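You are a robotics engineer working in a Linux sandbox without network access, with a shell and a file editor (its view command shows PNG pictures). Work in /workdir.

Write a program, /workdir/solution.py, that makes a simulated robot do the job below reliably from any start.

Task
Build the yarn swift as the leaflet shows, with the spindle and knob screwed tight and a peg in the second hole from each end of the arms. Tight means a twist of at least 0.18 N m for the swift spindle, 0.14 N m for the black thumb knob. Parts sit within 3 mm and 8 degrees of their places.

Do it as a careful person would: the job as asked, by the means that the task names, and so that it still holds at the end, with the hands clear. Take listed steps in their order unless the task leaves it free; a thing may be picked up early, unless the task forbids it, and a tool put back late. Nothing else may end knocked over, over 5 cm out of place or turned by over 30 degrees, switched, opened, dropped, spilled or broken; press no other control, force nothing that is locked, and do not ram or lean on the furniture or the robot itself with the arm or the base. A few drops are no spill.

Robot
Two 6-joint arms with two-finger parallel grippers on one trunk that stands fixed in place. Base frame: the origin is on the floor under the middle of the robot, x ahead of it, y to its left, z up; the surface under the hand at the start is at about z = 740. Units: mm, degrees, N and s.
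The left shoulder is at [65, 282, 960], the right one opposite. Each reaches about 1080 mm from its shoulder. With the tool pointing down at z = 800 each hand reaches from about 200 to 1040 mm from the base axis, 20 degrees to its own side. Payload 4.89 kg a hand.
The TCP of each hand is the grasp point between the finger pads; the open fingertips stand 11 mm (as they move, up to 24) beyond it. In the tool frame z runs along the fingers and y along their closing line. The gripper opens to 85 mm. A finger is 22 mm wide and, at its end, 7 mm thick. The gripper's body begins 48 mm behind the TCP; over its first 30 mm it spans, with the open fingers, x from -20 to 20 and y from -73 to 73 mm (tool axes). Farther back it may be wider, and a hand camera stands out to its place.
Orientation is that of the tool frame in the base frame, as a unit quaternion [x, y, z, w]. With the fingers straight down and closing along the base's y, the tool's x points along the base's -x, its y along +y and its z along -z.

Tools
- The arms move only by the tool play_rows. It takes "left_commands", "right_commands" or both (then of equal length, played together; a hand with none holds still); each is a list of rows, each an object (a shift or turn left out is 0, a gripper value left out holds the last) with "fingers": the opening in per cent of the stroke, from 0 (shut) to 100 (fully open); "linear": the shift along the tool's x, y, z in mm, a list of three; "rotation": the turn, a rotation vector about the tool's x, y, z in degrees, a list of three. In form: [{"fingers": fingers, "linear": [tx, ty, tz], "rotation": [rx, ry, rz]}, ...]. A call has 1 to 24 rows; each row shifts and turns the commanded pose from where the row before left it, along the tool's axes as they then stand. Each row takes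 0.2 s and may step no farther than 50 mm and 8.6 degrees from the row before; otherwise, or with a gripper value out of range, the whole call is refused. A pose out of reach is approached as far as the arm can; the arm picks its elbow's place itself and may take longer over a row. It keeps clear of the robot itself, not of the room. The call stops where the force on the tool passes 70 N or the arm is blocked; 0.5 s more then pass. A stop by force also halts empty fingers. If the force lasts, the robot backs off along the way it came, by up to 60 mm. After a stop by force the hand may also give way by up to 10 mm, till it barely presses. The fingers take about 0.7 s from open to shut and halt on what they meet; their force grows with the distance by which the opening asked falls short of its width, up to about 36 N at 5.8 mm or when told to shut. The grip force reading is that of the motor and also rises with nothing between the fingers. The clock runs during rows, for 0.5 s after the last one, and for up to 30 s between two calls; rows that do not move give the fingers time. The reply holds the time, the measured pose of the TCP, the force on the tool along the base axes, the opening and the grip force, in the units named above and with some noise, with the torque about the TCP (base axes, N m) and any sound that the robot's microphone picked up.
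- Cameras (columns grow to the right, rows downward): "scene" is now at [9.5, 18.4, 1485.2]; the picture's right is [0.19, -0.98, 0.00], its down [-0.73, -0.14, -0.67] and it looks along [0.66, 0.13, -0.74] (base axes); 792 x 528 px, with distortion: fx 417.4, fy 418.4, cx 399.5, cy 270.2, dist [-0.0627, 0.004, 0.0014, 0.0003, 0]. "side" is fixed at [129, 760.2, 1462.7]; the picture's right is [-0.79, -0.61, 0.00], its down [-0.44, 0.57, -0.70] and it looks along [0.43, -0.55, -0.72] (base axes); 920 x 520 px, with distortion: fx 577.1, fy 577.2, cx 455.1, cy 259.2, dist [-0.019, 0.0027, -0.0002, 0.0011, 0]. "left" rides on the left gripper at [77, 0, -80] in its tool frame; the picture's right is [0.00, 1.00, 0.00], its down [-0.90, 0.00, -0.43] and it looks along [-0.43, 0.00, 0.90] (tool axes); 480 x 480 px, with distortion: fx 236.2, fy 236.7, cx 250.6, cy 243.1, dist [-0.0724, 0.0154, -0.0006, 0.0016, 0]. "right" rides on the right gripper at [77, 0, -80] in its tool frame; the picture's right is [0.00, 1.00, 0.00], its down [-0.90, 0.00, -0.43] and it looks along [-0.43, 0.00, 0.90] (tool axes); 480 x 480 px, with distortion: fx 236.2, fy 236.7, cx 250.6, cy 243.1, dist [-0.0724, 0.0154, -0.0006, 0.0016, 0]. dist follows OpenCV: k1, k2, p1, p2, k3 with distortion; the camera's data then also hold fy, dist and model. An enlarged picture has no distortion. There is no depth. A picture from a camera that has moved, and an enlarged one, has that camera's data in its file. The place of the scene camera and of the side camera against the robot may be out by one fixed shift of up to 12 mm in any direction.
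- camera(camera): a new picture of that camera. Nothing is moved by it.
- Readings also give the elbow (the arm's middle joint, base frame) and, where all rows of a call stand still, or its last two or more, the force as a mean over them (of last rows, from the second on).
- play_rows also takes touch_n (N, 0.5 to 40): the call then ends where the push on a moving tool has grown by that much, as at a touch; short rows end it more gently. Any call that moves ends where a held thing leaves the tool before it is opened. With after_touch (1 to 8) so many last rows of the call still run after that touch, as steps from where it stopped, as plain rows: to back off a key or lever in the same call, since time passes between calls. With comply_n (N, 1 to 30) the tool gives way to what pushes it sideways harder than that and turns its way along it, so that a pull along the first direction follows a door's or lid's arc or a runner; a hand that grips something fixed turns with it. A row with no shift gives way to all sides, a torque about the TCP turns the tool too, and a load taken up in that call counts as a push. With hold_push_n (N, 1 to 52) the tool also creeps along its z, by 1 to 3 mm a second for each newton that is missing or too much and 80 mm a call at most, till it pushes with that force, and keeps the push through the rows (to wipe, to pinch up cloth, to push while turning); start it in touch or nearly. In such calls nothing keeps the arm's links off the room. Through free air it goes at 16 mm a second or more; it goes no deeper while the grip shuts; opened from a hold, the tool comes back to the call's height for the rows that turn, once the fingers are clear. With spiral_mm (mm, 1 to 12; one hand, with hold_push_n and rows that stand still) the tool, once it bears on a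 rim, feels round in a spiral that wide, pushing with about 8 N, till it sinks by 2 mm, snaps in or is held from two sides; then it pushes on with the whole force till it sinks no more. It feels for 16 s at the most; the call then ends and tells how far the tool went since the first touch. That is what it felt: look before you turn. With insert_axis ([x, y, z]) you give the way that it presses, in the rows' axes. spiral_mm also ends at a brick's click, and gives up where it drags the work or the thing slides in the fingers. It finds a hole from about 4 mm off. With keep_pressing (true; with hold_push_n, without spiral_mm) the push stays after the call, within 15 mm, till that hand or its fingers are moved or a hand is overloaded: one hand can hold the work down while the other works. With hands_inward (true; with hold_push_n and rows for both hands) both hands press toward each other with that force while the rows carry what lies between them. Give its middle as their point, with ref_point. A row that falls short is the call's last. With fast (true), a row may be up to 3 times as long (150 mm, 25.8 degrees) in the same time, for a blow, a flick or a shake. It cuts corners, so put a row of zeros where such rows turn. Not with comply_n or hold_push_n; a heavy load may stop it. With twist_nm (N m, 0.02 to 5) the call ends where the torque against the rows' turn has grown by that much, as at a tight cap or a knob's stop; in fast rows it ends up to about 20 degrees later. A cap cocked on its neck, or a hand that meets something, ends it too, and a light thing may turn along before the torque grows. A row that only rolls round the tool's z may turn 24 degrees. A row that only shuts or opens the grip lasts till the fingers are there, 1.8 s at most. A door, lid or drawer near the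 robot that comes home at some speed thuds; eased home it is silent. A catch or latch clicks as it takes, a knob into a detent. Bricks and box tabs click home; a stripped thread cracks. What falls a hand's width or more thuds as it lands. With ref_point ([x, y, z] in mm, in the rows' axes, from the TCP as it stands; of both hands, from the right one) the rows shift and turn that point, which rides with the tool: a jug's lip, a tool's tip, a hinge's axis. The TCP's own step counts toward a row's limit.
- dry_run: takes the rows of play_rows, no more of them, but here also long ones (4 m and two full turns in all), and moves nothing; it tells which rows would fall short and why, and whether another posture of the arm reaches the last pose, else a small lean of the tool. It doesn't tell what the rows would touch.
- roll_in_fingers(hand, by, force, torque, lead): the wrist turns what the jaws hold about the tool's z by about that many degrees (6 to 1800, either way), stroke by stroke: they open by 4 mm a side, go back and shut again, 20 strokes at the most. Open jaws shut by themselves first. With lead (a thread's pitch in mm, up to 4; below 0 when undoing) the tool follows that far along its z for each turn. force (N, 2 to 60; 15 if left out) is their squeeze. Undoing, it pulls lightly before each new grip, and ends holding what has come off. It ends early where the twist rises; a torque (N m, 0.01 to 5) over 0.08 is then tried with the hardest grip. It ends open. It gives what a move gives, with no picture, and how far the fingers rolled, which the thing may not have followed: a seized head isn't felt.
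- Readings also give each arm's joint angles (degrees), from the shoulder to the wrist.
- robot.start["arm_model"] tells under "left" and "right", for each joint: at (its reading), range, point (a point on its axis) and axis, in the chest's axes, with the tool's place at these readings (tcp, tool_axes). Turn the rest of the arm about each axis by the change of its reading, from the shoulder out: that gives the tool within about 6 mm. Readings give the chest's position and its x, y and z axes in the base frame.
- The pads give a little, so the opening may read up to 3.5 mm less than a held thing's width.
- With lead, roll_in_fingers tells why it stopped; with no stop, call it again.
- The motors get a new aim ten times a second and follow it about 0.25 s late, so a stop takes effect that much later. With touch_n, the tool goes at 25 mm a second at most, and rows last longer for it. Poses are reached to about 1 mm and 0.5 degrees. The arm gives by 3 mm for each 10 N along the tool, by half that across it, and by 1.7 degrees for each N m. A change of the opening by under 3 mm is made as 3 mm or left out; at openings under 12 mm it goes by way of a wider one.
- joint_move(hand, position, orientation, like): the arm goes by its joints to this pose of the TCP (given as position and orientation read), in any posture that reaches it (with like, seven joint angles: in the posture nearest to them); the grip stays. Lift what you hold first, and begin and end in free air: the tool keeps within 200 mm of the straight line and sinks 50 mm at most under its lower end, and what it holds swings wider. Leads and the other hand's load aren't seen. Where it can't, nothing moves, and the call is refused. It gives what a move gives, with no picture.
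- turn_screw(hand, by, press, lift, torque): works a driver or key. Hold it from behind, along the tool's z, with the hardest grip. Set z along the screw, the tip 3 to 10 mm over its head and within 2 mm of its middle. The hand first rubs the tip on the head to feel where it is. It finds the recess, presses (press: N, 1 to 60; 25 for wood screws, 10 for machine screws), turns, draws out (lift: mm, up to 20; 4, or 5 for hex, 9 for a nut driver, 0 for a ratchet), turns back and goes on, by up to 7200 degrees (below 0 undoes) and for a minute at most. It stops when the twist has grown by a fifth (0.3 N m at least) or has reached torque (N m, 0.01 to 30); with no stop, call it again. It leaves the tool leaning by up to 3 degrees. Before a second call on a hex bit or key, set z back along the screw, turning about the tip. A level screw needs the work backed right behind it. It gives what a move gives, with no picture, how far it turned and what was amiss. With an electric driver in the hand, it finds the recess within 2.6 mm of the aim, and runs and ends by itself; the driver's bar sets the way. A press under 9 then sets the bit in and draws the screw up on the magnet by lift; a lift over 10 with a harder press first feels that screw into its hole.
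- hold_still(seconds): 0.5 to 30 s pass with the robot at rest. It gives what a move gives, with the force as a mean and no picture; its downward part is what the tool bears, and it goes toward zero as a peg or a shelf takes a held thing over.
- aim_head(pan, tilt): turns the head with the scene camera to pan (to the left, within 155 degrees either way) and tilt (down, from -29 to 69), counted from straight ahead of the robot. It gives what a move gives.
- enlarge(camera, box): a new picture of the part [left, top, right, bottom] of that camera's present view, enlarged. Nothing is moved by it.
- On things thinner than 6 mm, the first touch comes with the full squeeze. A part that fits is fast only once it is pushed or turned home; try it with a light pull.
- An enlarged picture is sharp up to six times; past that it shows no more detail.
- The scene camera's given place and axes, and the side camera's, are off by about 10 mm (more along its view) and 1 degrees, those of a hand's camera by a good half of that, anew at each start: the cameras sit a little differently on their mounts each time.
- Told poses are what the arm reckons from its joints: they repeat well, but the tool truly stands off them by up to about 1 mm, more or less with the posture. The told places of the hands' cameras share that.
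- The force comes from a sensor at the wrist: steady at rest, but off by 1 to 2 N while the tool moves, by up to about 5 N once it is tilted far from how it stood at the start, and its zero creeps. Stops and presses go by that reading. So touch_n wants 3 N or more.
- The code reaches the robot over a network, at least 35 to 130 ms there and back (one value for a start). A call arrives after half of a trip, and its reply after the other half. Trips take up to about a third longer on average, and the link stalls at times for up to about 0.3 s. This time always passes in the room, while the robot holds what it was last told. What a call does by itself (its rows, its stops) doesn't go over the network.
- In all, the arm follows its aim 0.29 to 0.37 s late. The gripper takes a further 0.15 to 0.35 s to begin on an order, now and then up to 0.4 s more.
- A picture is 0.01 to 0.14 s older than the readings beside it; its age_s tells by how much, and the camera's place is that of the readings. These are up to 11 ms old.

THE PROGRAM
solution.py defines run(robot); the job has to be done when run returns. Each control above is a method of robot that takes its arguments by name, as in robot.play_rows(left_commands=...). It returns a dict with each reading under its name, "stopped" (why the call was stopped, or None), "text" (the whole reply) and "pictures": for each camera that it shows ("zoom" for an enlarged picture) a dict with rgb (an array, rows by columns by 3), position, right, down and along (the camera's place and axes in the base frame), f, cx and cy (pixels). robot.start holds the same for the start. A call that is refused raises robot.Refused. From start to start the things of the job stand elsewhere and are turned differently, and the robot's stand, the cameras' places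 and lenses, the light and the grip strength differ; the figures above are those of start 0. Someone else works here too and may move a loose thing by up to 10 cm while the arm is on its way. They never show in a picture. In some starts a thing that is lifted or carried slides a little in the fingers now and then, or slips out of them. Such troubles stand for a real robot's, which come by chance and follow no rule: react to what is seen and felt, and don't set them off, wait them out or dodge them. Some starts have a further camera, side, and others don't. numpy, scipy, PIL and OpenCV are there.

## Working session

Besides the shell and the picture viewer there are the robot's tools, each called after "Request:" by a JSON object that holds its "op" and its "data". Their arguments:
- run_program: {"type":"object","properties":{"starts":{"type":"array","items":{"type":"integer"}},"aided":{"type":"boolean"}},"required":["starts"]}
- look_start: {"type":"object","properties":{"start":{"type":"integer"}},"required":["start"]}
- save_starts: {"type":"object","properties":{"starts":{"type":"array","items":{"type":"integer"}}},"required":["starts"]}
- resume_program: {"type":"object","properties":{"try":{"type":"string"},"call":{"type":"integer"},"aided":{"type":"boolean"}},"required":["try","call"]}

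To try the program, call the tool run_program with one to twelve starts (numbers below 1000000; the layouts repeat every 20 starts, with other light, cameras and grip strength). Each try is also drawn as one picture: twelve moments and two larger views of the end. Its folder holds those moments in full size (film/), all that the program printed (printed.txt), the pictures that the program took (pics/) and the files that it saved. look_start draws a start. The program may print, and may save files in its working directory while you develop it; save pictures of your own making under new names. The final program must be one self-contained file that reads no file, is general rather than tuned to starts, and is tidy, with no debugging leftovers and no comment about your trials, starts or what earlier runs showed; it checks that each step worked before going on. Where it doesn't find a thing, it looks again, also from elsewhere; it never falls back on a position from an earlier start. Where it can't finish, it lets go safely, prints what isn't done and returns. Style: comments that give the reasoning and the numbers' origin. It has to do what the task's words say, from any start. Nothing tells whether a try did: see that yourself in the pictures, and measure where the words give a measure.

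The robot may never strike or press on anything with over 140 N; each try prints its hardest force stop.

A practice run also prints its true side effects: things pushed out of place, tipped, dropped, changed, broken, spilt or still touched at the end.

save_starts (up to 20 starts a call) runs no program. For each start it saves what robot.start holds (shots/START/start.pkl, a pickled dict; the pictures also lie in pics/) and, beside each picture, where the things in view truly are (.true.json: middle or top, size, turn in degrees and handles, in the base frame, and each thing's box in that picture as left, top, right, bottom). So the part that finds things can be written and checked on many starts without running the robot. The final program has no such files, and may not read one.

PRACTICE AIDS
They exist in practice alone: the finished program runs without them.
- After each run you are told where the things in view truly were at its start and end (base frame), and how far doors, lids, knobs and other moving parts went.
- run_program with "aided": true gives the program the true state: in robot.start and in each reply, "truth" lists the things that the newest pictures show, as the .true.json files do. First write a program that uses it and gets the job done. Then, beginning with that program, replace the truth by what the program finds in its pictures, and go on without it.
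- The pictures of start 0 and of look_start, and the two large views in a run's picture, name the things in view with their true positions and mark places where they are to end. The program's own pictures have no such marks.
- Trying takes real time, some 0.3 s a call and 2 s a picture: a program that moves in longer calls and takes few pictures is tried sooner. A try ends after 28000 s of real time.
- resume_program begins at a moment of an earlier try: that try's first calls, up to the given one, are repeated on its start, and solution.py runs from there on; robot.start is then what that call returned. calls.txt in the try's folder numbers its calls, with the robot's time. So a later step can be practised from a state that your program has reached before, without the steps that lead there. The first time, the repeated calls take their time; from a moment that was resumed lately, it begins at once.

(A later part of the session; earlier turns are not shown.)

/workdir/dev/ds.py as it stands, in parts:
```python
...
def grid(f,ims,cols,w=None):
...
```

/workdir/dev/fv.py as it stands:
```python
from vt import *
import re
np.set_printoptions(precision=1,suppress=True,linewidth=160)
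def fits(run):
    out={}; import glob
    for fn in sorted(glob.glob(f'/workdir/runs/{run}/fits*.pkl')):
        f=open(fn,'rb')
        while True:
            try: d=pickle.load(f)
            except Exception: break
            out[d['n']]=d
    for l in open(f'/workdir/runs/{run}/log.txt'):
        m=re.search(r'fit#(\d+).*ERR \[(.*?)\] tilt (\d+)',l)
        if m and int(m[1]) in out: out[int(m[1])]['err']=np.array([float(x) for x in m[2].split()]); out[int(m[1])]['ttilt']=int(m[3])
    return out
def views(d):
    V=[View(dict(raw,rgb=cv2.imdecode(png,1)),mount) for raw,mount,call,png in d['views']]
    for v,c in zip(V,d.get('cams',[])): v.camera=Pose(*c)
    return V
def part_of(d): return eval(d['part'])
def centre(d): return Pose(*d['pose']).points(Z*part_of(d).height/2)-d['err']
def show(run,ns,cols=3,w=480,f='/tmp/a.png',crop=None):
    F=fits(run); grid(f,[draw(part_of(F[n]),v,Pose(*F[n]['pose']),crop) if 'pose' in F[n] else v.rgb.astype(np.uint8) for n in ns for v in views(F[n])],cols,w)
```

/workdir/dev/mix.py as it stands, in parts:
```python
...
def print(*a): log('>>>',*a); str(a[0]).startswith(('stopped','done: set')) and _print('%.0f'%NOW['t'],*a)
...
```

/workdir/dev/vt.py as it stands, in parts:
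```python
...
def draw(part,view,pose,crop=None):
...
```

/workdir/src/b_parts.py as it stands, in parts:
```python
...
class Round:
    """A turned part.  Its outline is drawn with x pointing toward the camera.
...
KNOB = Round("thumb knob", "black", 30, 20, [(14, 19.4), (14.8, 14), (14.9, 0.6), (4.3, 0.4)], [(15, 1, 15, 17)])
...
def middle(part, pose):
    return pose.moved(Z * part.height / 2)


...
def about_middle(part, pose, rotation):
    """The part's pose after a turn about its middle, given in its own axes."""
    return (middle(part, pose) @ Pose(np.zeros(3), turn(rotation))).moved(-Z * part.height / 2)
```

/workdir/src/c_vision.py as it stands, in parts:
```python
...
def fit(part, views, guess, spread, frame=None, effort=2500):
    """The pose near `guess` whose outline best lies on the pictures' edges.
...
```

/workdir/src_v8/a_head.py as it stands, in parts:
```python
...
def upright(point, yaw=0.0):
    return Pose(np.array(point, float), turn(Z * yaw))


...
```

Request:
{"op": "run_program", "data": {"starts": [120,121,122,123,124,126,127,130,131,134,136,139], "aided": true}}

```text
start 120: the program ran to its end; ended at 339 s after 186 calls; force stops 0; side effects: none; picture: runs/053_start120/film.png
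truly, at the start (base frame, mm): notched swift foot middle [701.0, 131.0, 752.0], turned 49.0 degrees; swift cross foot middle [693.0, 348.0, 758.0], turned -2.0 degrees; wooden spacer middle [540.0, -159.0, 757.0], turned -29.0 degrees; nylon bearing ring middle [613.0, -129.0, 750.0], turned -13.0 degrees; brass washer middle [552.0, -313.0, 748.0], turned -84.0 degrees; pale swift arm middle [663.0, 550.0, 755.0], turned -25.0 degrees; dark swift arm middle [693.0, 401.0, 755.0], turned 179.0 degrees; yarn peg middle [803.0, -98.0, 800.0], turned -86.0 degrees; yarn peg middle [807.0, -173.0, 800.0], turned -86.0 degrees; yarn peg middle [812.0, -248.0, 800.0], turned -86.0 degrees; yarn peg middle [732.0, -253.0, 800.0], turned -86.0 degrees; swift spindle middle [723.0, -103.0, 801.0], turned -86.0 degrees; black thumb knob middle [541.0, -257.0, 756.0], turned 25.0 degrees; parts board middle [692.0, -180.0, 754.0], turned -86.0 degrees; parts board middle [695.0, 428.0, 743.0], turned -92.0 degrees
truly, at the end (base frame, mm): notched swift foot middle [651.0, 122.0, 752.0], turned 45.0 degrees; swift cross foot middle [693.0, 348.0, 758.0], turned -2.0 degrees; wooden spacer middle [540.0, -159.0, 757.0], turned -29.0 degrees; nylon bearing ring middle [613.0, -129.0, 750.0], turned -13.0 degrees; brass washer middle [552.0, -313.0, 748.0], turned -84.0 degrees; pale swift arm middle [663.0, 550.0, 755.0], turned -25.0 degrees; dark swift arm middle [693.0, 401.0, 755.0], turned 179.0 degrees; yarn peg middle [803.0, -98.0, 800.0], turned -86.0 degrees; yarn peg middle [807.0, -173.0, 800.0], turned -86.0 degrees; yarn peg middle [812.0, -248.0, 800.0], turned -86.0 degrees; yarn peg middle [732.0, -253.0, 800.0], turned -86.0 degrees; swift spindle middle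 [723.0, -103.0, 801.0], turned -86.0 degrees; black thumb knob middle [533.0, -256.0, 755.0], turned -26.0 degrees; parts board middle [692.0, -180.0, 754.0], turned -86.0 degrees; parts board middle [695.0, 428.0, 743.0], turned -92.0 degrees

start 121: the program crashed; ended at 256 s after 149 calls; force stops 0; side effects: none; picture: runs/053_start121/film.png
truly, at the start (base frame, mm): notched swift foot middle [605.0, 15.0, 752.0], turned 178.0 degrees; swift cross foot middle [599.0, 310.0, 757.0], turned 174.0 degrees; wooden spacer middle [548.0, -101.0, 757.0], turned -37.0 degrees; nylon bearing ring middle [432.0, -114.0, 750.0], turned -121.0 degrees; brass washer middle [519.0, -264.0, 750.0], turned 104.0 degrees; pale swift arm middle [603.0, 517.0, 755.0], turned -2.0 degrees; dark swift arm middle [600.0, 437.0, 755.0], turned -2.0 degrees; yarn peg middle [710.0, -124.0, 800.0], turned -89.0 degrees; yarn peg middle [710.0, -199.0, 800.0], turned -89.0 degrees; yarn peg middle [711.0, -274.0, 800.0], turned -89.0 degrees; yarn peg middle [631.0, -275.0, 800.0], turned -89.0 degrees; swift spindle middle [630.0, -125.0, 801.0], turned -89.0 degrees; black thumb knob middle [440.0, -289.0, 756.0], turned 107.0 degrees; parts board middle [595.0, -200.0, 754.0], turned -89.0 degrees; parts board middle [600.0, 437.0, 743.0], turned -92.0 degrees
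truly, at the end (base frame, mm): notched swift foot middle [554.0, 102.0, 752.0], turned 135.0 degrees; swift cross foot middle [599.0, 310.0, 757.0], turned 174.0 degrees; wooden spacer middle [548.0, -101.0, 757.0], turned -37.0 degrees; nylon bearing ring middle [432.0, -114.0, 750.0], turned -121.0 degrees; brass washer middle [519.0, -264.0, 750.0], turned 104.0 degrees; pale swift arm middle [603.0, 517.0, 755.0], turned -2.0 degrees; dark swift arm middle [600.0, 437.0, 755.0], turned -2.0 degrees; yarn peg middle [710.0, -124.0, 800.0], turned -89.0 degrees; yarn peg middle [710.0, -199.0, 800.0], turned -89.0 degrees; yarn peg middle [711.0, -274.0, 800.0], turned -89.0 degrees; yarn peg middle [631.0, -275.0, 800.0], turned -89.0 degrees; swift spindle middle [630.0, -125.0, 801.0], turned -89.0 degrees; black thumb knob middle [446.0, -8.0, 750.0], turned 107.0 degrees; parts board middle [595.0, -200.0, 754.0], turned -89.0 degrees; parts board middle [600.0, 437.0, 743.0], turned -92.0 degrees
Traceback (most recent call last):
  File "solution.py", line 2264, in run
    try: _run(Counted(robot))
         ~~~~^^^^^^^^^^^^^^^^
  File "solution.py", line 2323, in _run
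    if START<123: return _upside(robot)
                         ~~~~~~~^^^^^^^
  File "solution.py", line 2311, in _upside
    b.pick(KNOB,pose,Grasp(h,backed(tips,reach(30)),30,46,8,50))
    ~~~~~~^^^^^^^^^^^^^^^^^^^^^^^^^^^^^^^^^^^^^^^^^^^^^^^^^^^^^^
  File "solution.py", line 1318, in pick
    raise Trouble(f"the {part.name} is no longer where it was seen")
<run_path>.Trouble: the thumb knob is no longer where it was seen

start 122: the program crashed; ended at 341 s after 176 calls; force stops 0; side effects: none; picture: runs/053_start122/film.png
truly, at the start (base frame, mm): notched swift foot middle [676.0, 159.0, 752.0], turned -84.0 degrees; swift cross foot middle [616.0, 430.0, 758.0], turned -8.0 degrees; wooden spacer middle [613.0, -92.0, 757.0], turned -7.0 degrees; nylon bearing ring middle [498.0, -193.0, 750.0], turned -27.0 degrees; brass washer middle [499.0, -87.0, 750.0], turned -78.0 degrees; pale swift arm middle [638.0, 588.0, 755.0], turned -8.0 degrees; dark swift arm middle [627.0, 509.0, 755.0], turned -8.0 degrees; yarn peg middle [746.0, -54.0, 800.0], turned -83.0 degrees; yarn peg middle [756.0, -128.0, 800.0], turned -83.0 degrees; yarn peg middle [765.0, -202.0, 800.0], turned -83.0 degrees; yarn peg middle [685.0, -212.0, 800.0], turned -83.0 degrees; swift spindle middle [667.0, -63.0, 801.0], turned -83.0 degrees; black thumb knob middle [520.0, -285.0, 754.0], turned -168.0 degrees; parts board middle [641.0, -142.0, 754.0], turned -83.0 degrees; parts board middle [627.0, 509.0, 743.0], turned -98.0 degrees; leaflet middle [969.0, 258.0, 873.0], turned -80.0 degrees
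truly, at the end (base frame, mm): 
Traceback (most recent call last):
  File "solution.py", line 2264, in run
    try: _run(Counted(robot))
         ~~~~^^^^^^^^^^^^^^^^
  File "solution.py", line 2323, in _run
    if START<123: return _upside(robot)
                         ~~~~~~~^^^^^^^
  File "solution.py", line 2318, in _upside
    b.fetch(KNOB,0)
    ~~~~~~~^^^^^^^^
  File "solution.py", line 1528, in fetch
    self.pick(part, pose, grasp)
    ~~~~~~~~~^^^^^^^^^^^^^^^^^^^
  File "solution.py", line 1318, in pick
    raise Trouble(f"the {part.name} is no longer where it was seen")
<run_path>.Trouble: the thumb knob is no longer where it was seen

start 123: the program ran to its end; ended at 588 s after 326 calls; force stops 0; side effects: none; picture: runs/053_start123/film.png
truly, at the start (base frame, mm): notched swift foot middle [565.0, 173.0, 752.0], turned -32.0 degrees; swift cross foot middle [531.0, 414.0, 758.0], turned 3.0 degrees; wooden spacer middle [509.0, -174.0, 757.0], turned 109.0 degrees; nylon bearing ring middle [382.0, -31.0, 750.0], turned -104.0 degrees; brass washer middle [399.0, -214.0, 750.0], turned -159.0 degrees; pale swift arm middle [524.0, 574.0, 755.0], turned 3.0 degrees; dark swift arm middle [528.0, 494.0, 755.0], turned 3.0 degrees; yarn peg middle [653.0, -41.0, 800.0], turned -86.0 degrees; yarn peg middle [658.0, -115.0, 800.0], turned -86.0 degrees; yarn peg middle [664.0, -190.0, 800.0], turned -86.0 degrees; yarn peg middle [584.0, -196.0, 800.0], turned -86.0 degrees; swift spindle middle [573.0, -47.0, 801.0], turned -86.0 degrees; black thumb knob middle [433.0, -292.0, 750.0], turned -13.0 degrees; leaflet middle [869.0, 239.0, 873.0], turned -89.0 degrees; parts board middle [544.0, -124.0, 754.0],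 turned -86.0 degrees; parts board middle [528.0, 494.0, 743.0], turned -87.0 degrees
truly, at the end (base frame, mm): notched swift foot middle [500.0, 182.0, 752.0], turned -56.0 degrees; swift cross foot middle [500.0, 182.0, 752.0], turned 35.0 degrees; wooden spacer middle [509.0, -174.0, 757.0], turned 109.0 degrees; nylon bearing ring middle [382.0, -31.0, 750.0], turned -104.0 degrees; brass washer middle [399.0, -214.0, 750.0], turned -159.0 degrees; pale swift arm middle [524.0, 574.0, 755.0], turned 3.0 degrees; dark swift arm middle [528.0, 494.0, 755.0], turned 3.0 degrees; yarn peg middle [665.0, -42.0, 804.0], turned -94.0 degrees; yarn peg middle [658.0, -115.0, 800.0], turned -86.0 degrees; yarn peg middle [664.0, -190.0, 800.0], turned -86.0 degrees; yarn peg middle [584.0, -196.0, 800.0], turned -86.0 degrees; swift spindle middle [500.0, 182.0, 796.0], turned -71.0 degrees; black thumb knob middle [433.0, -292.0, 750.0], turned -13.0 degrees; parts board middle [528.0, 494.0, 743.0], turned -87.0 degrees
spindle ok

start 124: the program ran to its end; ended at 588 s after 322 calls; force stops 0; side effects: none; picture: runs/053_start124/film.png
truly, at the start (base frame, mm): notched swift foot middle [577.0, 71.0, 752.0], turned -180.0 degrees; swift cross foot middle [508.0, 221.0, 758.0], turned -15.0 degrees; wooden spacer middle [471.0, -400.0, 757.0], turned 170.0 degrees; nylon bearing ring middle [390.0, -301.0, 750.0], turned 23.0 degrees; brass washer middle [517.0, -267.0, 750.0], turned 63.0 degrees; pale swift arm middle [549.0, 375.0, 755.0], turned -15.0 degrees; dark swift arm middle [529.0, 298.0, 755.0], turned -15.0 degrees; yarn peg middle [651.0, -277.0, 800.0], turned -99.0 degrees; yarn peg middle [639.0, -351.0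, 800.0], turned -99.0 degrees; yarn peg middle [626.0, -425.0, 800.0], turned -99.0 degrees; yarn peg middle [547.0, -412.0, 800.0], turned -99.0 degrees; swift spindle middle [572.0, -264.0, 801.0], turned -99.0 degrees; black thumb knob middle [389.0, -401.0, 756.0], turned -137.0 degrees; parts board middle [525.0, -332.0, 754.0], turned -99.0 degrees; leaflet middle [865.0, 72.0, 873.0], turned -83.0 degrees; parts board middle [529.0, 298.0, 743.0], turned -105.0 degrees
truly, at the end (base frame, mm): notched swift foot middle [575.0, -18.0, 752.0], turned 132.0 degrees; swift cross foot middle [575.0, -18.0, 752.0], turned 43.0 degrees; wooden spacer middle [471.0, -400.0, 757.0], turned 170.0 degrees; nylon bearing ring middle [390.0, -301.0, 750.0], turned 23.0 degrees; brass washer middle [517.0, -267.0, 750.0], turned 63.0 degrees; pale swift arm middle [549.0, 375.0, 755.0], turned -15.0 degrees; dark swift arm middle [529.0, 298.0, 755.0], turned -15.0 degrees; yarn peg middle [651.0, -277.0, 800.0], turned -99.0 degrees; yarn peg middle [639.0, -351.0, 800.0], turned -99.0 degrees; yarn peg middle [626.0, -425.0, 800.0], turned -99.0 degrees; yarn peg middle [547.0, -412.0, 800.0], turned -99.0 degrees; swift spindle middle [575.0, -18.0, 796.0], turned -122.0 degrees; black thumb knob middle [389.0, -401.0, 756.0], turned -137.0 degrees; parts board middle [525.0, -332.0, 754.0], turned -99.0 degrees; parts board middle [529.0, 298.0, 743.0], turned -105.0 degrees
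spindle ok

start 126: the program ran to its end; ended at 693 s after 392 calls; force stops 0; side effects: none; picture: runs/053_start126/film.png
truly, at the start (base frame, mm): notched swift foot middle [572.0, 147.0, 752.0], turned -23.0 degrees; swift cross foot middle [547.0, 298.0, 758.0], turned -16.0 degrees; wooden spacer middle [426.0, -376.0, 751.0], turned 88.0 degrees; nylon bearing ring middle [525.0, -215.0, 750.0], turned -39.0 degrees; brass washer middle [435.0, -173.0, 750.0], turned 90.0 degrees; pale swift arm middle [552.0, 484.0, 755.0], turned -10.0 degrees; dark swift arm middle [589.0, 384.0, 755.0], turned -1.0 degrees; yarn peg middle [702.0, -159.0, 800.0], turned -88.0 degrees; yarn peg middle [704.0, -234.0, 800.0], turned -88.0 degrees; yarn peg middle [707.0, -309.0, 800.0], turned -88.0 degrees; yarn peg middle [627.0, -312.0, 800.0], turned -88.0 degrees; swift spindle middle [622.0, -162.0, 801.0], turned -88.0 degrees; black thumb knob middle [434.0, -272.0, 756.0], turned 49.0 degrees; parts board middle [589.0, 384.0, 743.0], turned -91.0 degrees; parts board middle [589.0, -238.0, 754.0], turned -88.0 degrees; leaflet middle [922.0, 124.0, 873.0], turned -81.0 degrees
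truly, at the end (base frame, mm): notched swift foot middle [579.0, 64.0, 752.0], turned -49.0 degrees; swift cross foot middle [579.0, 64.0, 752.0], turned 42.0 degrees; wooden spacer middle [426.0, -376.0, 751.0], turned 88.0 degrees; nylon bearing ring middle [525.0, -215.0, 750.0], turned -39.0 degrees; brass washer middle [435.0, -173.0, 750.0], turned 90.0 degrees; pale swift arm middle [552.0, 484.0, 755.0], turned -10.0 degrees; dark swift arm middle [589.0, 384.0, 755.0], turned -1.0 degrees; yarn peg middle [702.0, -160.0, 800.0], turned -88.0 degrees; yarn peg middle [704.0, -234.0, 800.0], turned -88.0 degrees; yarn peg middle [707.0, -309.0, 800.0], turned -88.0 degrees; yarn peg middle [627.0, -312.0, 800.0], turned -88.0 degrees; swift spindle middle [579.0, 64.0, 796.0], turned -64.0 degrees; black thumb knob middle [434.0, -272.0, 756.0], turned 49.0 degrees; parts board middle [589.0, 384.0, 743.0], turned -91.0 degrees; parts board middle [589.0, -238.0, 754.0], turned -88.0 degrees
spindle ok

start 127: the program ran to its end; ended at 560 s after 320 calls; force stops 0; side effects: none; picture: runs/053_start127/film.png
truly, at the start (base frame, mm): notched swift foot middle [604.0, -18.0, 752.0], turned -140.0 degrees; swift cross foot middle [595.0, 210.0, 758.0], turned 0.0 degrees; wooden spacer middle [491.0, -452.0, 757.0], turned 75.0 degrees; nylon bearing ring middle [424.0, -282.0, 748.0], turned -79.0 degrees; brass washer middle [426.0, -409.0, 747.0], turned -52.0 degrees; pale swift arm middle [551.0, 390.0, 755.0], turned 173.0 degrees; dark swift arm middle [595.0, 290.0, 755.0], turned 0.0 degrees; yarn peg middle [710.0, -275.0, 800.0], turned -90.0 degrees; yarn peg middle [710.0, -350.0, 800.0], turned -90.0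 degrees; yarn peg middle [710.0, -425.0, 800.0], turned -90.0 degrees; yarn peg middle [630.0, -425.0, 800.0], turned -90.0 degrees; swift spindle middle [630.0, -275.0, 801.0], turned -90.0 degrees; black thumb knob middle [616.0, -381.0, 756.0], turned -156.0 degrees; parts board middle [595.0, -350.0, 754.0], turned -90.0 degrees; parts board middle [595.0, 290.0, 743.0], turned -90.0 degrees; leaflet middle [930.0, 52.0, 873.0], turned -81.0 degrees
truly, at the end (base frame, mm): notched swift foot middle [554.0, -11.0, 752.0], turned -136.0 degrees; swift cross foot middle [554.0, -11.0, 752.0], turned -46.0 degrees; wooden spacer middle [491.0, -452.0, 757.0], turned 75.0 degrees; nylon bearing ring middle [424.0, -282.0, 748.0], turned -79.0 degrees; brass washer middle [426.0, -409.0, 747.0], turned -52.0 degrees; pale swift arm middle [551.0, 390.0, 755.0], turned 173.0 degrees; dark swift arm middle [595.0, 290.0, 755.0], turned 0.0 degrees; yarn peg middle [710.0, -275.0, 800.0], turned -90.0 degrees; yarn peg middle [710.0, -350.0, 800.0], turned -90.0 degrees; yarn peg middle [710.0, -425.0, 800.0], turned -90.0 degrees; yarn peg middle [630.0, -425.0, 800.0], turned -90.0 degrees; swift spindle middle [554.0, -11.0, 796.0], turned 64.0 degrees; black thumb knob middle [616.0, -381.0, 756.0], turned -156.0 degrees; parts board middle [595.0, -350.0, 754.0], turned -90.0 degrees; parts board middle [595.0, 290.0, 743.0], turned -90.0 degrees
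spindle ok

start 130: the program ran to its end; ended at 702 s after 383 calls; force stops 0; side effects: none; picture: runs/053_start130/film.png
truly, at the start (base frame, mm): notched swift foot middle [779.0, -111.0, 752.0], turned 23.0 degrees; swift cross foot middle [773.0, 190.0, 756.0], turned 5.0 degrees; wooden spacer middle [704.0, -251.0, 757.0], turned -138.0 degrees; nylon bearing ring middle [707.0, -320.0, 750.0], turned 77.0 degrees; brass washer middle [650.0, -477.0, 748.0], turned 163.0 degrees; pale swift arm middle [720.0, 391.0, 755.0], turned 6.0 degrees; dark swift arm middle [729.0, 312.0, 755.0], turned 6.0 degrees; yarn peg middle [860.0, -275.0, 800.0], turned -90.0 degrees; yarn peg middle [860.0, -350.0, 800.0], turned -90.0 degrees; yarn peg middle [860.0, -425.0, 800.0], turned -90.0 degrees; yarn peg middle [780.0, -425.0, 800.0], turned -90.0 degrees; swift spindle middle [780.0, -275.0, 801.0], turned -90.0 degrees; black thumb knob middle [579.0, -447.0, 754.0], turned 137.0 degrees; parts board middle [745.0, -350.0, 754.0], turned -90.0 degrees; parts board middle [729.0, 312.0, 743.0], turned -84.0 degrees
truly, at the end (base frame, mm): notched swift foot middle [703.0, -7.0, 752.0], turned 41.0 degrees; swift cross foot middle [703.0, -7.0, 752.0], turned -48.0 degrees; wooden spacer middle [704.0, -251.0, 757.0], turned -138.0 degrees; nylon bearing ring middle [707.0, -320.0, 750.0], turned 77.0 degrees; brass washer middle [650.0, -477.0, 748.0], turned 163.0 degrees; pale swift arm middle [720.0, 391.0, 755.0], turned 6.0 degrees; dark swift arm middle [729.0, 312.0, 755.0], turned 6.0 degrees; yarn peg middle [860.0, -275.0, 800.0], turned -90.0 degrees; yarn peg middle [860.0, -350.0, 800.0], turned -90.0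 degrees; yarn peg middle [860.0, -425.0, 800.0], turned -90.0 degrees; yarn peg middle [780.0, -425.0, 800.0], turned -90.0 degrees; swift spindle middle [703.0, -7.0, 796.0], turned -49.0 degrees; black thumb knob middle [579.0, -447.0, 754.0], turned 137.0 degrees; parts board middle [745.0, -350.0, 754.0], turned -90.0 degrees; parts board middle [729.0, 312.0, 743.0], turned -84.0 degrees
spindle ok

start 131: the program ran to its end; ended at 577 s after 316 calls; force stops 0; side effects: none; picture: runs/053_start131/film.png
truly, at the start (base frame, mm): notched swift foot middle [726.0, 231.0, 752.0], turned -4.0 degrees; swift cross foot middle [759.0, 365.0, 757.0], turned 157.0 degrees; wooden spacer middle [596.0, -125.0, 757.0], turned -164.0 degrees; nylon bearing ring middle [592.0, -63.0, 750.0], turned -12.0 degrees; brass washer middle [593.0, -282.0, 744.0], turned 98.0 degrees; pale swift arm middle [760.0, 623.0, 753.0], turned 6.0 degrees; dark swift arm middle [745.0, 490.0, 755.0], turned 0.0 degrees; yarn peg middle [849.0, -63.0, 800.0], turned -97.0 degrees; yarn peg middle [839.0, -138.0, 800.0], turned -97.0 degrees; yarn peg middle [830.0, -212.0, 800.0], turned -97.0 degrees; yarn peg middle [751.0, -202.0, 800.0], turned -97.0 degrees; swift spindle middle [769.0, -53.0, 801.0], turned -97.0 degrees; black thumb knob middle [608.0, -211.0, 756.0], turned -3.0 degrees; parts board middle [725.0, -123.0, 754.0], turned -97.0 degrees; parts board middle [745.0, 490.0, 743.0], turned -90.0 degrees
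truly, at the end (base frame, mm): notched swift foot middle [670.0, 133.0, 752.0], turned -51.0 degrees; swift cross foot middle [670.0, 133.0, 752.0], turned -140.0 degrees; wooden spacer middle [596.0, -125.0, 757.0], turned -164.0 degrees; nylon bearing ring middle [592.0, -63.0, 750.0], turned -12.0 degrees; brass washer middle [593.0, -282.0, 744.0], turned 98.0 degrees; pale swift arm middle [760.0, 623.0, 753.0], turned 6.0 degrees; dark swift arm middle [745.0, 490.0, 755.0], turned 0.0 degrees; yarn peg middle [849.0, -63.0, 800.0], turned -97.0 degrees; yarn peg middle [839.0, -138.0, 800.0], turned -97.0 degrees; yarn peg middle [830.0, -212.0, 800.0], turned -97.0 degrees; yarn peg middle [751.0, -202.0, 800.0], turned -97.0 degrees; swift spindle middle [670.0, 133.0, 796.0], turned 21.0 degrees; black thumb knob middle [608.0, -211.0, 756.0], turned -3.0 degrees; parts board middle [745.0, 490.0, 743.0], turned -90.0 degrees
spindle ok

start 134: the program ran to its end; ended at 613 s after 360 calls; force stops 0; side effects: none; picture: runs/053_start134/film.png
truly, at the start (base frame, mm): notched swift foot middle [563.0, 96.0, 752.0], turned -112.0 degrees; swift cross foot middle [599.0, 312.0, 758.0], turned 0.0 degrees; wooden spacer middle [476.0, -340.0, 757.0], turned -14.0 degrees; nylon bearing ring middle [554.0, -133.0, 750.0], turned 147.0 degrees; brass washer middle [423.0, -261.0, 744.0], turned 87.0 degrees; pale swift arm middle [598.0, 472.0, 755.0], turned 0.0 degrees; dark swift arm middle [598.0, 392.0, 755.0], turned 0.0 degrees; yarn peg middle [710.0, -175.0, 800.0], turned -90.0 degrees; yarn peg middle [710.0, -250.0, 800.0], turned -90.0 degrees; yarn peg middle [710.0, -325.0, 800.0], turned -90.0 degrees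; yarn peg middle [630.0, -325.0, 800.0], turned -90.0 degrees; swift spindle middle [630.0, -175.0, 801.0], turned -90.0 degrees; black thumb knob middle [531.0, -343.0, 756.0], turned -82.0 degrees; parts board middle [595.0, -250.0, 754.0], turned -90.0 degrees; parts board middle [598.0, 392.0, 743.0], turned -90.0 degrees; leaflet middle [924.0, 175.0, 873.0], turned -82.0 degrees
truly, at the end (base frame, mm): notched swift foot middle [556.0, 49.0, 752.0], turned -142.0 degrees; swift cross foot middle [556.0, 49.0, 752.0], turned -51.0 degrees; wooden spacer middle [476.0, -340.0, 757.0], turned -14.0 degrees; nylon bearing ring middle [554.0, -133.0, 750.0], turned 147.0 degrees; brass washer middle [423.0, -261.0, 744.0], turned 87.0 degrees; pale swift arm middle [598.0, 472.0, 755.0], turned 0.0 degrees; dark swift arm middle [598.0, 392.0, 755.0], turned 0.0 degrees; yarn peg middle [710.0, -175.0, 800.0], turned -90.0 degrees; yarn peg middle [710.0, -250.0, 800.0], turned -90.0 degrees; yarn peg middle [710.0, -325.0, 800.0], turned -90.0 degrees; yarn peg middle [630.0, -325.0, 800.0], turned -90.0 degrees; swift spindle middle [556.0, 49.0, 796.0], turned 17.0 degrees; black thumb knob middle [531.0, -343.0, 756.0], turned -82.0 degrees; parts board middle [598.0, 392.0, 743.0], turned -90.0 degrees; parts board middle [595.0, -250.0, 754.0], turned -90.0 degrees
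spindle ok

start 136: the program ran to its end; ended at 561 s after 322 calls; force stops 0; side effects: none; picture: runs/053_start136/film.png
truly, at the start (base frame, mm): notched swift foot middle [596.0, 218.0, 752.0], turned 178.0 degrees; swift cross foot middle [605.0, 308.0, 758.0], turned 3.0 degrees; wooden spacer middle [446.0, -277.0, 757.0], turned 33.0 degrees; nylon bearing ring middle [630.0, -118.0, 748.0], turned -159.0 degrees; brass washer middle [694.0, -383.0, 744.0], turned 109.0 degrees; pale swift arm middle [597.0, 468.0, 755.0], turned 3.0 degrees; dark swift arm middle [601.0, 388.0, 755.0], turned 3.0 degrees; yarn peg middle [710.0, -175.0, 800.0], turned -90.0 degrees; yarn peg middle [710.0, -250.0, 800.0], turned -90.0 degrees; yarn peg middle [710.0, -325.0, 800.0], turned -90.0 degrees; yarn peg middle [630.0, -325.0, 800.0], turned -90.0 degrees; swift spindle middle [630.0, -175.0, 801.0], turned -90.0 degrees; black thumb knob middle [467.0, -375.0, 754.0], turned 79.0 degrees; parts board middle [595.0, -250.0, 754.0], turned -90.0 degrees; parts board middle [601.0, 388.0, 743.0], turned -87.0 degrees; leaflet middle [918.0, 201.0, 873.0], turned -90.0 degrees
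truly, at the end (base frame, mm): notched swift foot middle [571.0, 53.0, 752.0], turned 128.0 degrees; swift cross foot middle [571.0, 53.0, 752.0], turned 39.0 degrees; wooden spacer middle [446.0, -277.0, 757.0], turned 33.0 degrees; nylon bearing ring middle [630.0, -118.0, 748.0], turned -159.0 degrees; brass washer middle [694.0, -383.0, 744.0], turned 109.0 degrees; pale swift arm middle [597.0, 468.0, 755.0], turned 3.0 degrees; dark swift arm middle [601.0, 388.0, 755.0], turned 3.0 degrees; yarn peg middle [710.0, -175.0, 800.0], turned -90.0 degrees; yarn peg middle [710.0, -250.0, 800.0], turned -90.0 degrees; yarn peg middle [710.0, -325.0, 800.0], turned -90.0 degrees; yarn peg middle [630.0, -325.0, 800.0], turned -90.0 degrees; swift spindle middle [571.0, 53.0, 796.0], turned -93.0 degrees; black thumb knob middle [467.0, -375.0, 754.0], turned 79.0 degrees; parts board middle [601.0, 388.0, 743.0], turned -87.0 degrees; parts board middle [595.0, -250.0, 754.0], turned -90.0 degrees
spindle ok

start 139: the program ran to its end; ended at 549 s after 316 calls; force stops 0; side effects: none; picture: runs/053_start139/film.png
truly, at the start (base frame, mm): notched swift foot middle [624.0, -12.0, 752.0], turned -178.0 degrees; swift cross foot middle [627.0, 363.0, 758.0], turned 0.0 degrees; wooden spacer middle [585.0, -242.0, 757.0], turned 38.0 degrees; nylon bearing ring middle [552.0, -169.0, 750.0], turned -79.0 degrees; brass washer middle [737.0, -332.0, 744.0], turned 6.0 degrees; pale swift arm middle [655.0, 561.0, 755.0], turned -4.0 degrees; dark swift arm middle [626.0, 443.0, 755.0], turned 0.0 degrees; yarn peg middle [760.0, -125.0, 800.0], turned -90.0 degrees; yarn peg middle [760.0, -200.0, 800.0], turned -90.0 degrees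; yarn peg middle [760.0, -275.0, 800.0], turned -90.0 degrees; yarn peg middle [680.0, -275.0, 800.0], turned -90.0 degrees; swift spindle middle [680.0, -125.0, 801.0], turned -90.0 degrees; black thumb knob middle [479.0, -267.0, 754.0], turned 46.0 degrees; parts board middle [645.0, -200.0, 754.0], turned -90.0 degrees; parts board middle [626.0, 443.0, 743.0], turned -90.0 degrees
truly, at the end (base frame, mm): notched swift foot middle [608.0, 99.0, 752.0], turned -135.0 degrees; swift cross foot middle [608.0, 100.0, 752.0], turned -45.0 degrees; wooden spacer middle [585.0, -242.0, 757.0], turned 38.0 degrees; nylon bearing ring middle [552.0, -169.0, 750.0], turned -79.0 degrees; brass washer middle [737.0, -332.0, 744.0], turned 6.0 degrees; pale swift arm middle [655.0, 561.0, 755.0], turned -4.0 degrees; dark swift arm middle [626.0, 443.0, 755.0], turned 0.0 degrees; yarn peg middle [760.0, -125.0, 800.0], turned -90.0 degrees; yarn peg middle [760.0, -200.0, 800.0], turned -90.0 degrees; yarn peg middle [760.0, -275.0, 800.0], turned -90.0 degrees; yarn peg middle [680.0, -275.0, 800.0], turned -90.0 degrees; swift spindle middle [608.0, 99.0, 796.0], turned -45.0 degrees; black thumb knob middle [479.0, -267.0, 754.0], turned 46.0 degrees; parts board middle [626.0, 443.0, 743.0], turned -90.0 degrees; parts board middle [645.0, -200.0, 754.0], turned -90.0 degrees
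spindle ok
```

```bash
cd /workdir && for s in 120 121 122; do echo == $s; awk '$1>=185' runs/053_start$s/log.txt | grep -v 'spot' | awk '/measure_loose thumb/{match($0,/q 0\.[0-9]+/); q=substr($0,RSTART+2,4); if(q>b){b=q;l=$0}; next} {if(l){print l; l="";b=0}; print}' | grep -vE 'survey|File|~~|shut|grasp left' | cut -c1-165|head -24; done; echo; grep -E "spot peg 800|DROPPED|grasp|STOP|clear place" runs/053_start123/log.txt | awk '$1>200' | cut -c1-170
```

```text
== 120
 192.5 c120        r {'touch_n': 4} STOP p [480.3 -27.4 767.8] yaw -0.2 F [-0.3 -0.1  0.1] Tz 0.01 w 30.0
 205.6 c129   fit#18 measure_loose thumb knob q 0.61 [480.  -27.8 740.2] tilt 0.5 yaw -0.1 d [ 1.2  1.3 -3.7] | ERR [-0.9 -0.8  0.2] tilt 0
 205.6 c129   fit#38 measure_loose knob's bore q 0.07 [481.3 -27.1 760.2] tilt 179.5 yaw -175.6 d [ 1.1  0.6 -0.1] 
 221.2 c132   fit#39 pick thumb knob q 0.56 [480.2 -27.5 740. ] tilt 0.0 yaw -0.1 d [-0.   0.2  0. ] | ERR [-0.8 -0.5  0. ] tilt 0
 240.7 c142        r {'touch_n': 4} STOP p [480.  -12.7 769. ] yaw -90.0 F [ 2.9  2.6 -0.9] Tz 0.33 w 30.0
 256.6 c151   fit#58 measure_loose thumb knob q 0.48 [477.8  14.1 756. ] tilt 89.4 yaw -90.0 d [ 0.  -0.1 -0.2] | ERR [-0.2  0.1  1.1] tilt 90
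 271.0 c154   fit#61 pick thumb knob q 0.62 [478.   14.9 756. ] tilt 89.4 yaw -89.1 d [0.2 0.8 0. ] | ERR [0.2 0.9 1.1] tilt 90
 290.7 c162        r {'touch_n': 4} STOP p [477.6  19.9 765.4] yaw -89.9 F [ 2.9  1.9 -0.3] Tz 0.32 w 30.0
 293.3 c164 >>> flipped
 306.6 c171   fit#64 measure_loose thumb knob q 0.47 [477.4  37.8 743.2] tilt 0.0 yaw 0.0 d [0.7 1.3 0.2] | ERR [-0.6 -1.2  3.2] tilt 180
 306.6 c171   fit#83 measure_loose knob's bore q 0.42 [476.7  37.2 761.5] tilt 174.6 yaw 58.5 d [-0.4 -0.  -1.4] 
 306.6 c171   grasp right thumb knob [477.1  37.2 746. ] tilt 0.0 yaw 0.0 tool yaw 0 pitch 0 open 46 room 8.0
 319.0 c174   fit#84 pick thumb knob q 0.45 [474.2  38.  746. ] tilt 0.0 yaw 0.0 d [-2.9  0.8  0. ] | ERR [-3.8 -1.   6. ] tilt 180
 330.9 c181   fit#85 measure_grip thumb knob q 0.40 [ 545.3 -256.9  803.6] tilt 4.4 yaw 0.1 d [ 3.4  0.  -2. ] | ERR [-1.5 -0.9  3.6] tilt 180
 330.9 c181   held [-3.5 -0.3 29.5] axis [4.9 0.2]
 336.1 c184        r {'touch_n': 4} STOP p [ 540.  -256.8  780.3] yaw 0.1 F [-1.1  0.6 -0.5] Tz 0.02 w 30.0
 338.8 c186 real 372.5243215560913 cpu 65.05625288
== 121
 202.1 c124   fit#18 measure_loose thumb knob q 0.51 [ 439.5 -289.   746.5] tilt 0.4 yaw 0.0 d [-0.   1.3  3.7] | ERR [-0.4 -0.1  0.5] tilt 0
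 202.1 c124   grasp right thumb knob [ 439.6 -289.2  746. ] tilt 0.0 yaw 0.0 tool yaw 0 pitch 0 open 46 room 8.0
 207.1 c127   fit#21 pick thumb knob q 0.59 [ 439.5 -289.5  746. ] tilt 0.0 yaw 0.0 d [-0.2 -0.3  0. ] | ERR [-0.5 -0.5  0. ] tilt 0
 226.3 c137        r {'touch_n': 4} STOP p [385.3 -46.9 767.9] yaw 0.2 F [-0.4 -0.5  0.6] Tz 0.01 w 29.6
 240.8 c146   fit#23 measure_loose thumb knob q 0.67 [384.8 -46.8 740.2] tilt 0.4 yaw 0.0 d [ 0.5  0.5 -3.7] | ERR [-0.1  0.2  0.2] tilt 0
 240.8 c146   fit#43 measure_loose knob's bore q 0.08 [386.1 -46.1 760.2] tilt 179.6 yaw -169.1 d [ 1.1  0.7 -0.1] 
 256.1 c149   fit#44 pick thumb knob q 0.06 [385.  -44.3 740. ] tilt 0.0 yaw 0.0 d [-0.   2.4  0. ] | ERR [-61.  -36.3   0. ] tilt 0
 256.1 c149 Traceback (most recent call last):
    try: _run(Counted(robot))
    if START<123: return _upside(robot)
    b.pick(KNOB,pose,Grasp(h,backed(tips,reach(30)),30,46,8,50))
    raise Trouble(f"the {part.name} is no longer where it was seen")
<run_path>.Trouble: the thumb knob is no longer where it was seen
 256.1 c149 real 293.493216753006 cpu 48.870869102
== 122
 186.6 c110   fit#16 pick thumb knob q 0.58 [ 519.3 -282.1  743. ] tilt 17.6 yaw 0.4 d [-0.6  0.1  0. ] | ERR [-0.3 -0.1 -1.4] tilt 17
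 203.9 c118        r {'touch_n': 4} STOP p [433.5  19.9 766.4] yaw -0.0 F [-0.6 -0.8  0.4] Tz 0.01 w 30.0
 218.0 c127   fit#18 measure_loose thumb knob q 0.62 [433.9  20.1 738.8] tilt 0.6 yaw -0.0 d [ 1.3  0.2 -4.7] | ERR [-0.2  0.  -1.2] tilt 0
 218.0 c127   fit#38 measure_loose knob's bore q 0.07 [434.   20.2 758.9] tilt 179.4 yaw 37.9 d [0.3 0.2 0.1] 
 233.8 c130   fit#39 pick thumb knob q 0.46 [433.1  22.5 740. ] tilt 0.0 yaw 0.0 d [-0.7  2.5  0. ] | ERR [-0.9  2.5  0. ] tilt 0
 252.2 c139        r {'touch_n': 4} STOP p [433.2  36.3 772. ] yaw -90.1 F [-1.8 -1.2  3.8] Tz -0.29 w 30.0
 267.9 c148   fit#55 measure_loose thumb knob q 0.44 [433.8  63.4 754.2] tilt 90.0 yaw -90.2 d [ 4.6 -1.7 -3.8] | ERR [-0.2  0.4 -0.8] tilt 90
 282.6 c151   fit#61 pick thumb knob q 0.57 [433.8  61.5 754.1] tilt 90.0 yaw -88.8 d [-0.1 -1.9  0. ] | ERR [-0.  -1.5 -0.9] tilt 90
 305.5 c161        r {'touch_n': 4} STOP p [433.4  65.6 763.8] yaw -90.0 F [-2.  -1.5  4.3] Tz -0.29 w 30.0
 308.1 c163 >>> flipped
 321.8 c170   fit#64 measure_loose thumb knob q 0.42 [433.7  81.9 742.2] tilt 0.0 yaw 0.0 d [ 1.3  1.  -0.8] | ERR [0.7 0.9 1.2] tilt 178
 321.8 c170   grasp right thumb knob [417.   81.6 752.6] tilt 80.0 yaw 0.2 tool yaw 0 pitch 0 open 46 room 8.0
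 334.1 c173   clear place [ 586. -174.  746.]
 341.1 c176   fit#84 pick thumb knob q 0.20 [421.1  81.  752.6] tilt 80.0 yaw 1.1 d [ 4.1 -0.6  0. ] | ERR [-2.1  0.2  3.3] tilt 178
 341.1 c176 Traceback (most recent call last):
    try: _run(Counted(robot))
    if START<123: return _upside(robot)
    b.fetch(KNOB,0)
    self.pick(part, pose, grasp)
    raise Trouble(f"the {part.name} is no longer where it was seen")
<run_path>.Trouble: the thumb knob is no longer where it was seen
 341.1 c176 real 387.3589870929718 cpu 67.02098430299999

 244.2 c151     spot peg 800 ['0.85@585,-196', '0.85@654,-39', '0.81@659,-115', '0.80@665,-190', '0.16@677,-22']
 249.6 c154     spot peg 800 ['0.81@653,-39', '0.81@659,-115', '0.77@664,-190', '0.73@585,-196', '0.28@505,-185']
 256.7 c158   grasp right spindle [572.3 -46.1 747. ] tilt 0.0 yaw 0.0 tool yaw -0 pitch 0 open 26 room 8.0
 280.6 c172 DROPPED spindle [563.1 -17.6 921.2] [0, 10.01036837788737, 0]
 293.1 c183     spot peg 800 ['0.87@585,-197', '0.81@680,-43', '0.81@659,-116', '0.71@665,-191', '0.55@654,-40']
 301.8 c187   grasp right spindle [562.5 -18.4 763.7] tilt 96.9 yaw -24.5 tool yaw -24 pitch -30 open 24 room 8.0
 301.8 c187   grasp left spindle [562.5 -18.4 763.7] tilt 96.9 yaw -24.5 tool yaw -24 pitch -30 open 24 room 8.0
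 307.7 c190     spot peg 800 ['0.87@585,-196', '0.31@658,-115', '0.20@653,-45', '0.20@612,-202', '0.20@626,-118']
 307.7 c190   clear place [ 450. -102.  746.]
 337.9 c204        r {'touch_n': 4} STOP p [450.3 -99.8 776. ] yaw -90.2 F [0.  0.5 2.5] Tz -0.04 w 7.5
 347.0 c209     spot peg 800 ['0.85@586,-197', '0.24@610,-209', '0.20@562,-186']
 355.4 c213   grasp right spindle [448.9 -51.1 763.8] tilt 97.4 yaw -89.0 tool yaw -89 pitch 52 open 24 room 8.0
 525.3 c292        r {'twist_nm': 0.07} STOP p [500.7 181.2 815.9] yaw 143.6 F [0.7 0.8 0.2] Tz -0.13 w 7.5
```

```bash
cd /workdir/dev && cat > kn2.py <<'E'
from fv import *
I=[]
for run in ('053_start120','053_start122'):
    d=fits(run)[64]; V=views(d); c=centre(d); g=about_middle(KNOB,upright(c-Z*10),X*180)
    p,q=fit(KNOB,V,g,(3,3,3,4,4,0)); print(q,middle(KNOB,p).p-c,[ (r,round(fit(Round('b',None,7,0,[(r,0)]),V,p,(1,1,2,0,0,0),effort=300)[1],2)) for r in (3.2,3.4,3.6,3.8,4.0,4.2,4.4,4.6)])
    I+=[draw(KNOB,v,p,1) for v in V]
grid('/tmp/a.png',I,4,380)
E
python3 kn2.py
```

```text
0.6825579890498409 [-0.6 -1.1  0.8] [(3.2, 0.43), (3.4, 0.46), (3.6, 0.47), (3.8, 0.48), (4.0, 0.6), (4.2, 0.79), (4.4, 0.83), (4.6, 0.69)]
0.6519788812707972 [ 0.5  0.5 -1.8] [(3.2, 0.45), (3.4, 0.46), (3.6, 0.49), (3.8, 0.57), (4.0, 0.74), (4.2, 0.85), (4.4, 0.82), (4.6, 0.67)]
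```

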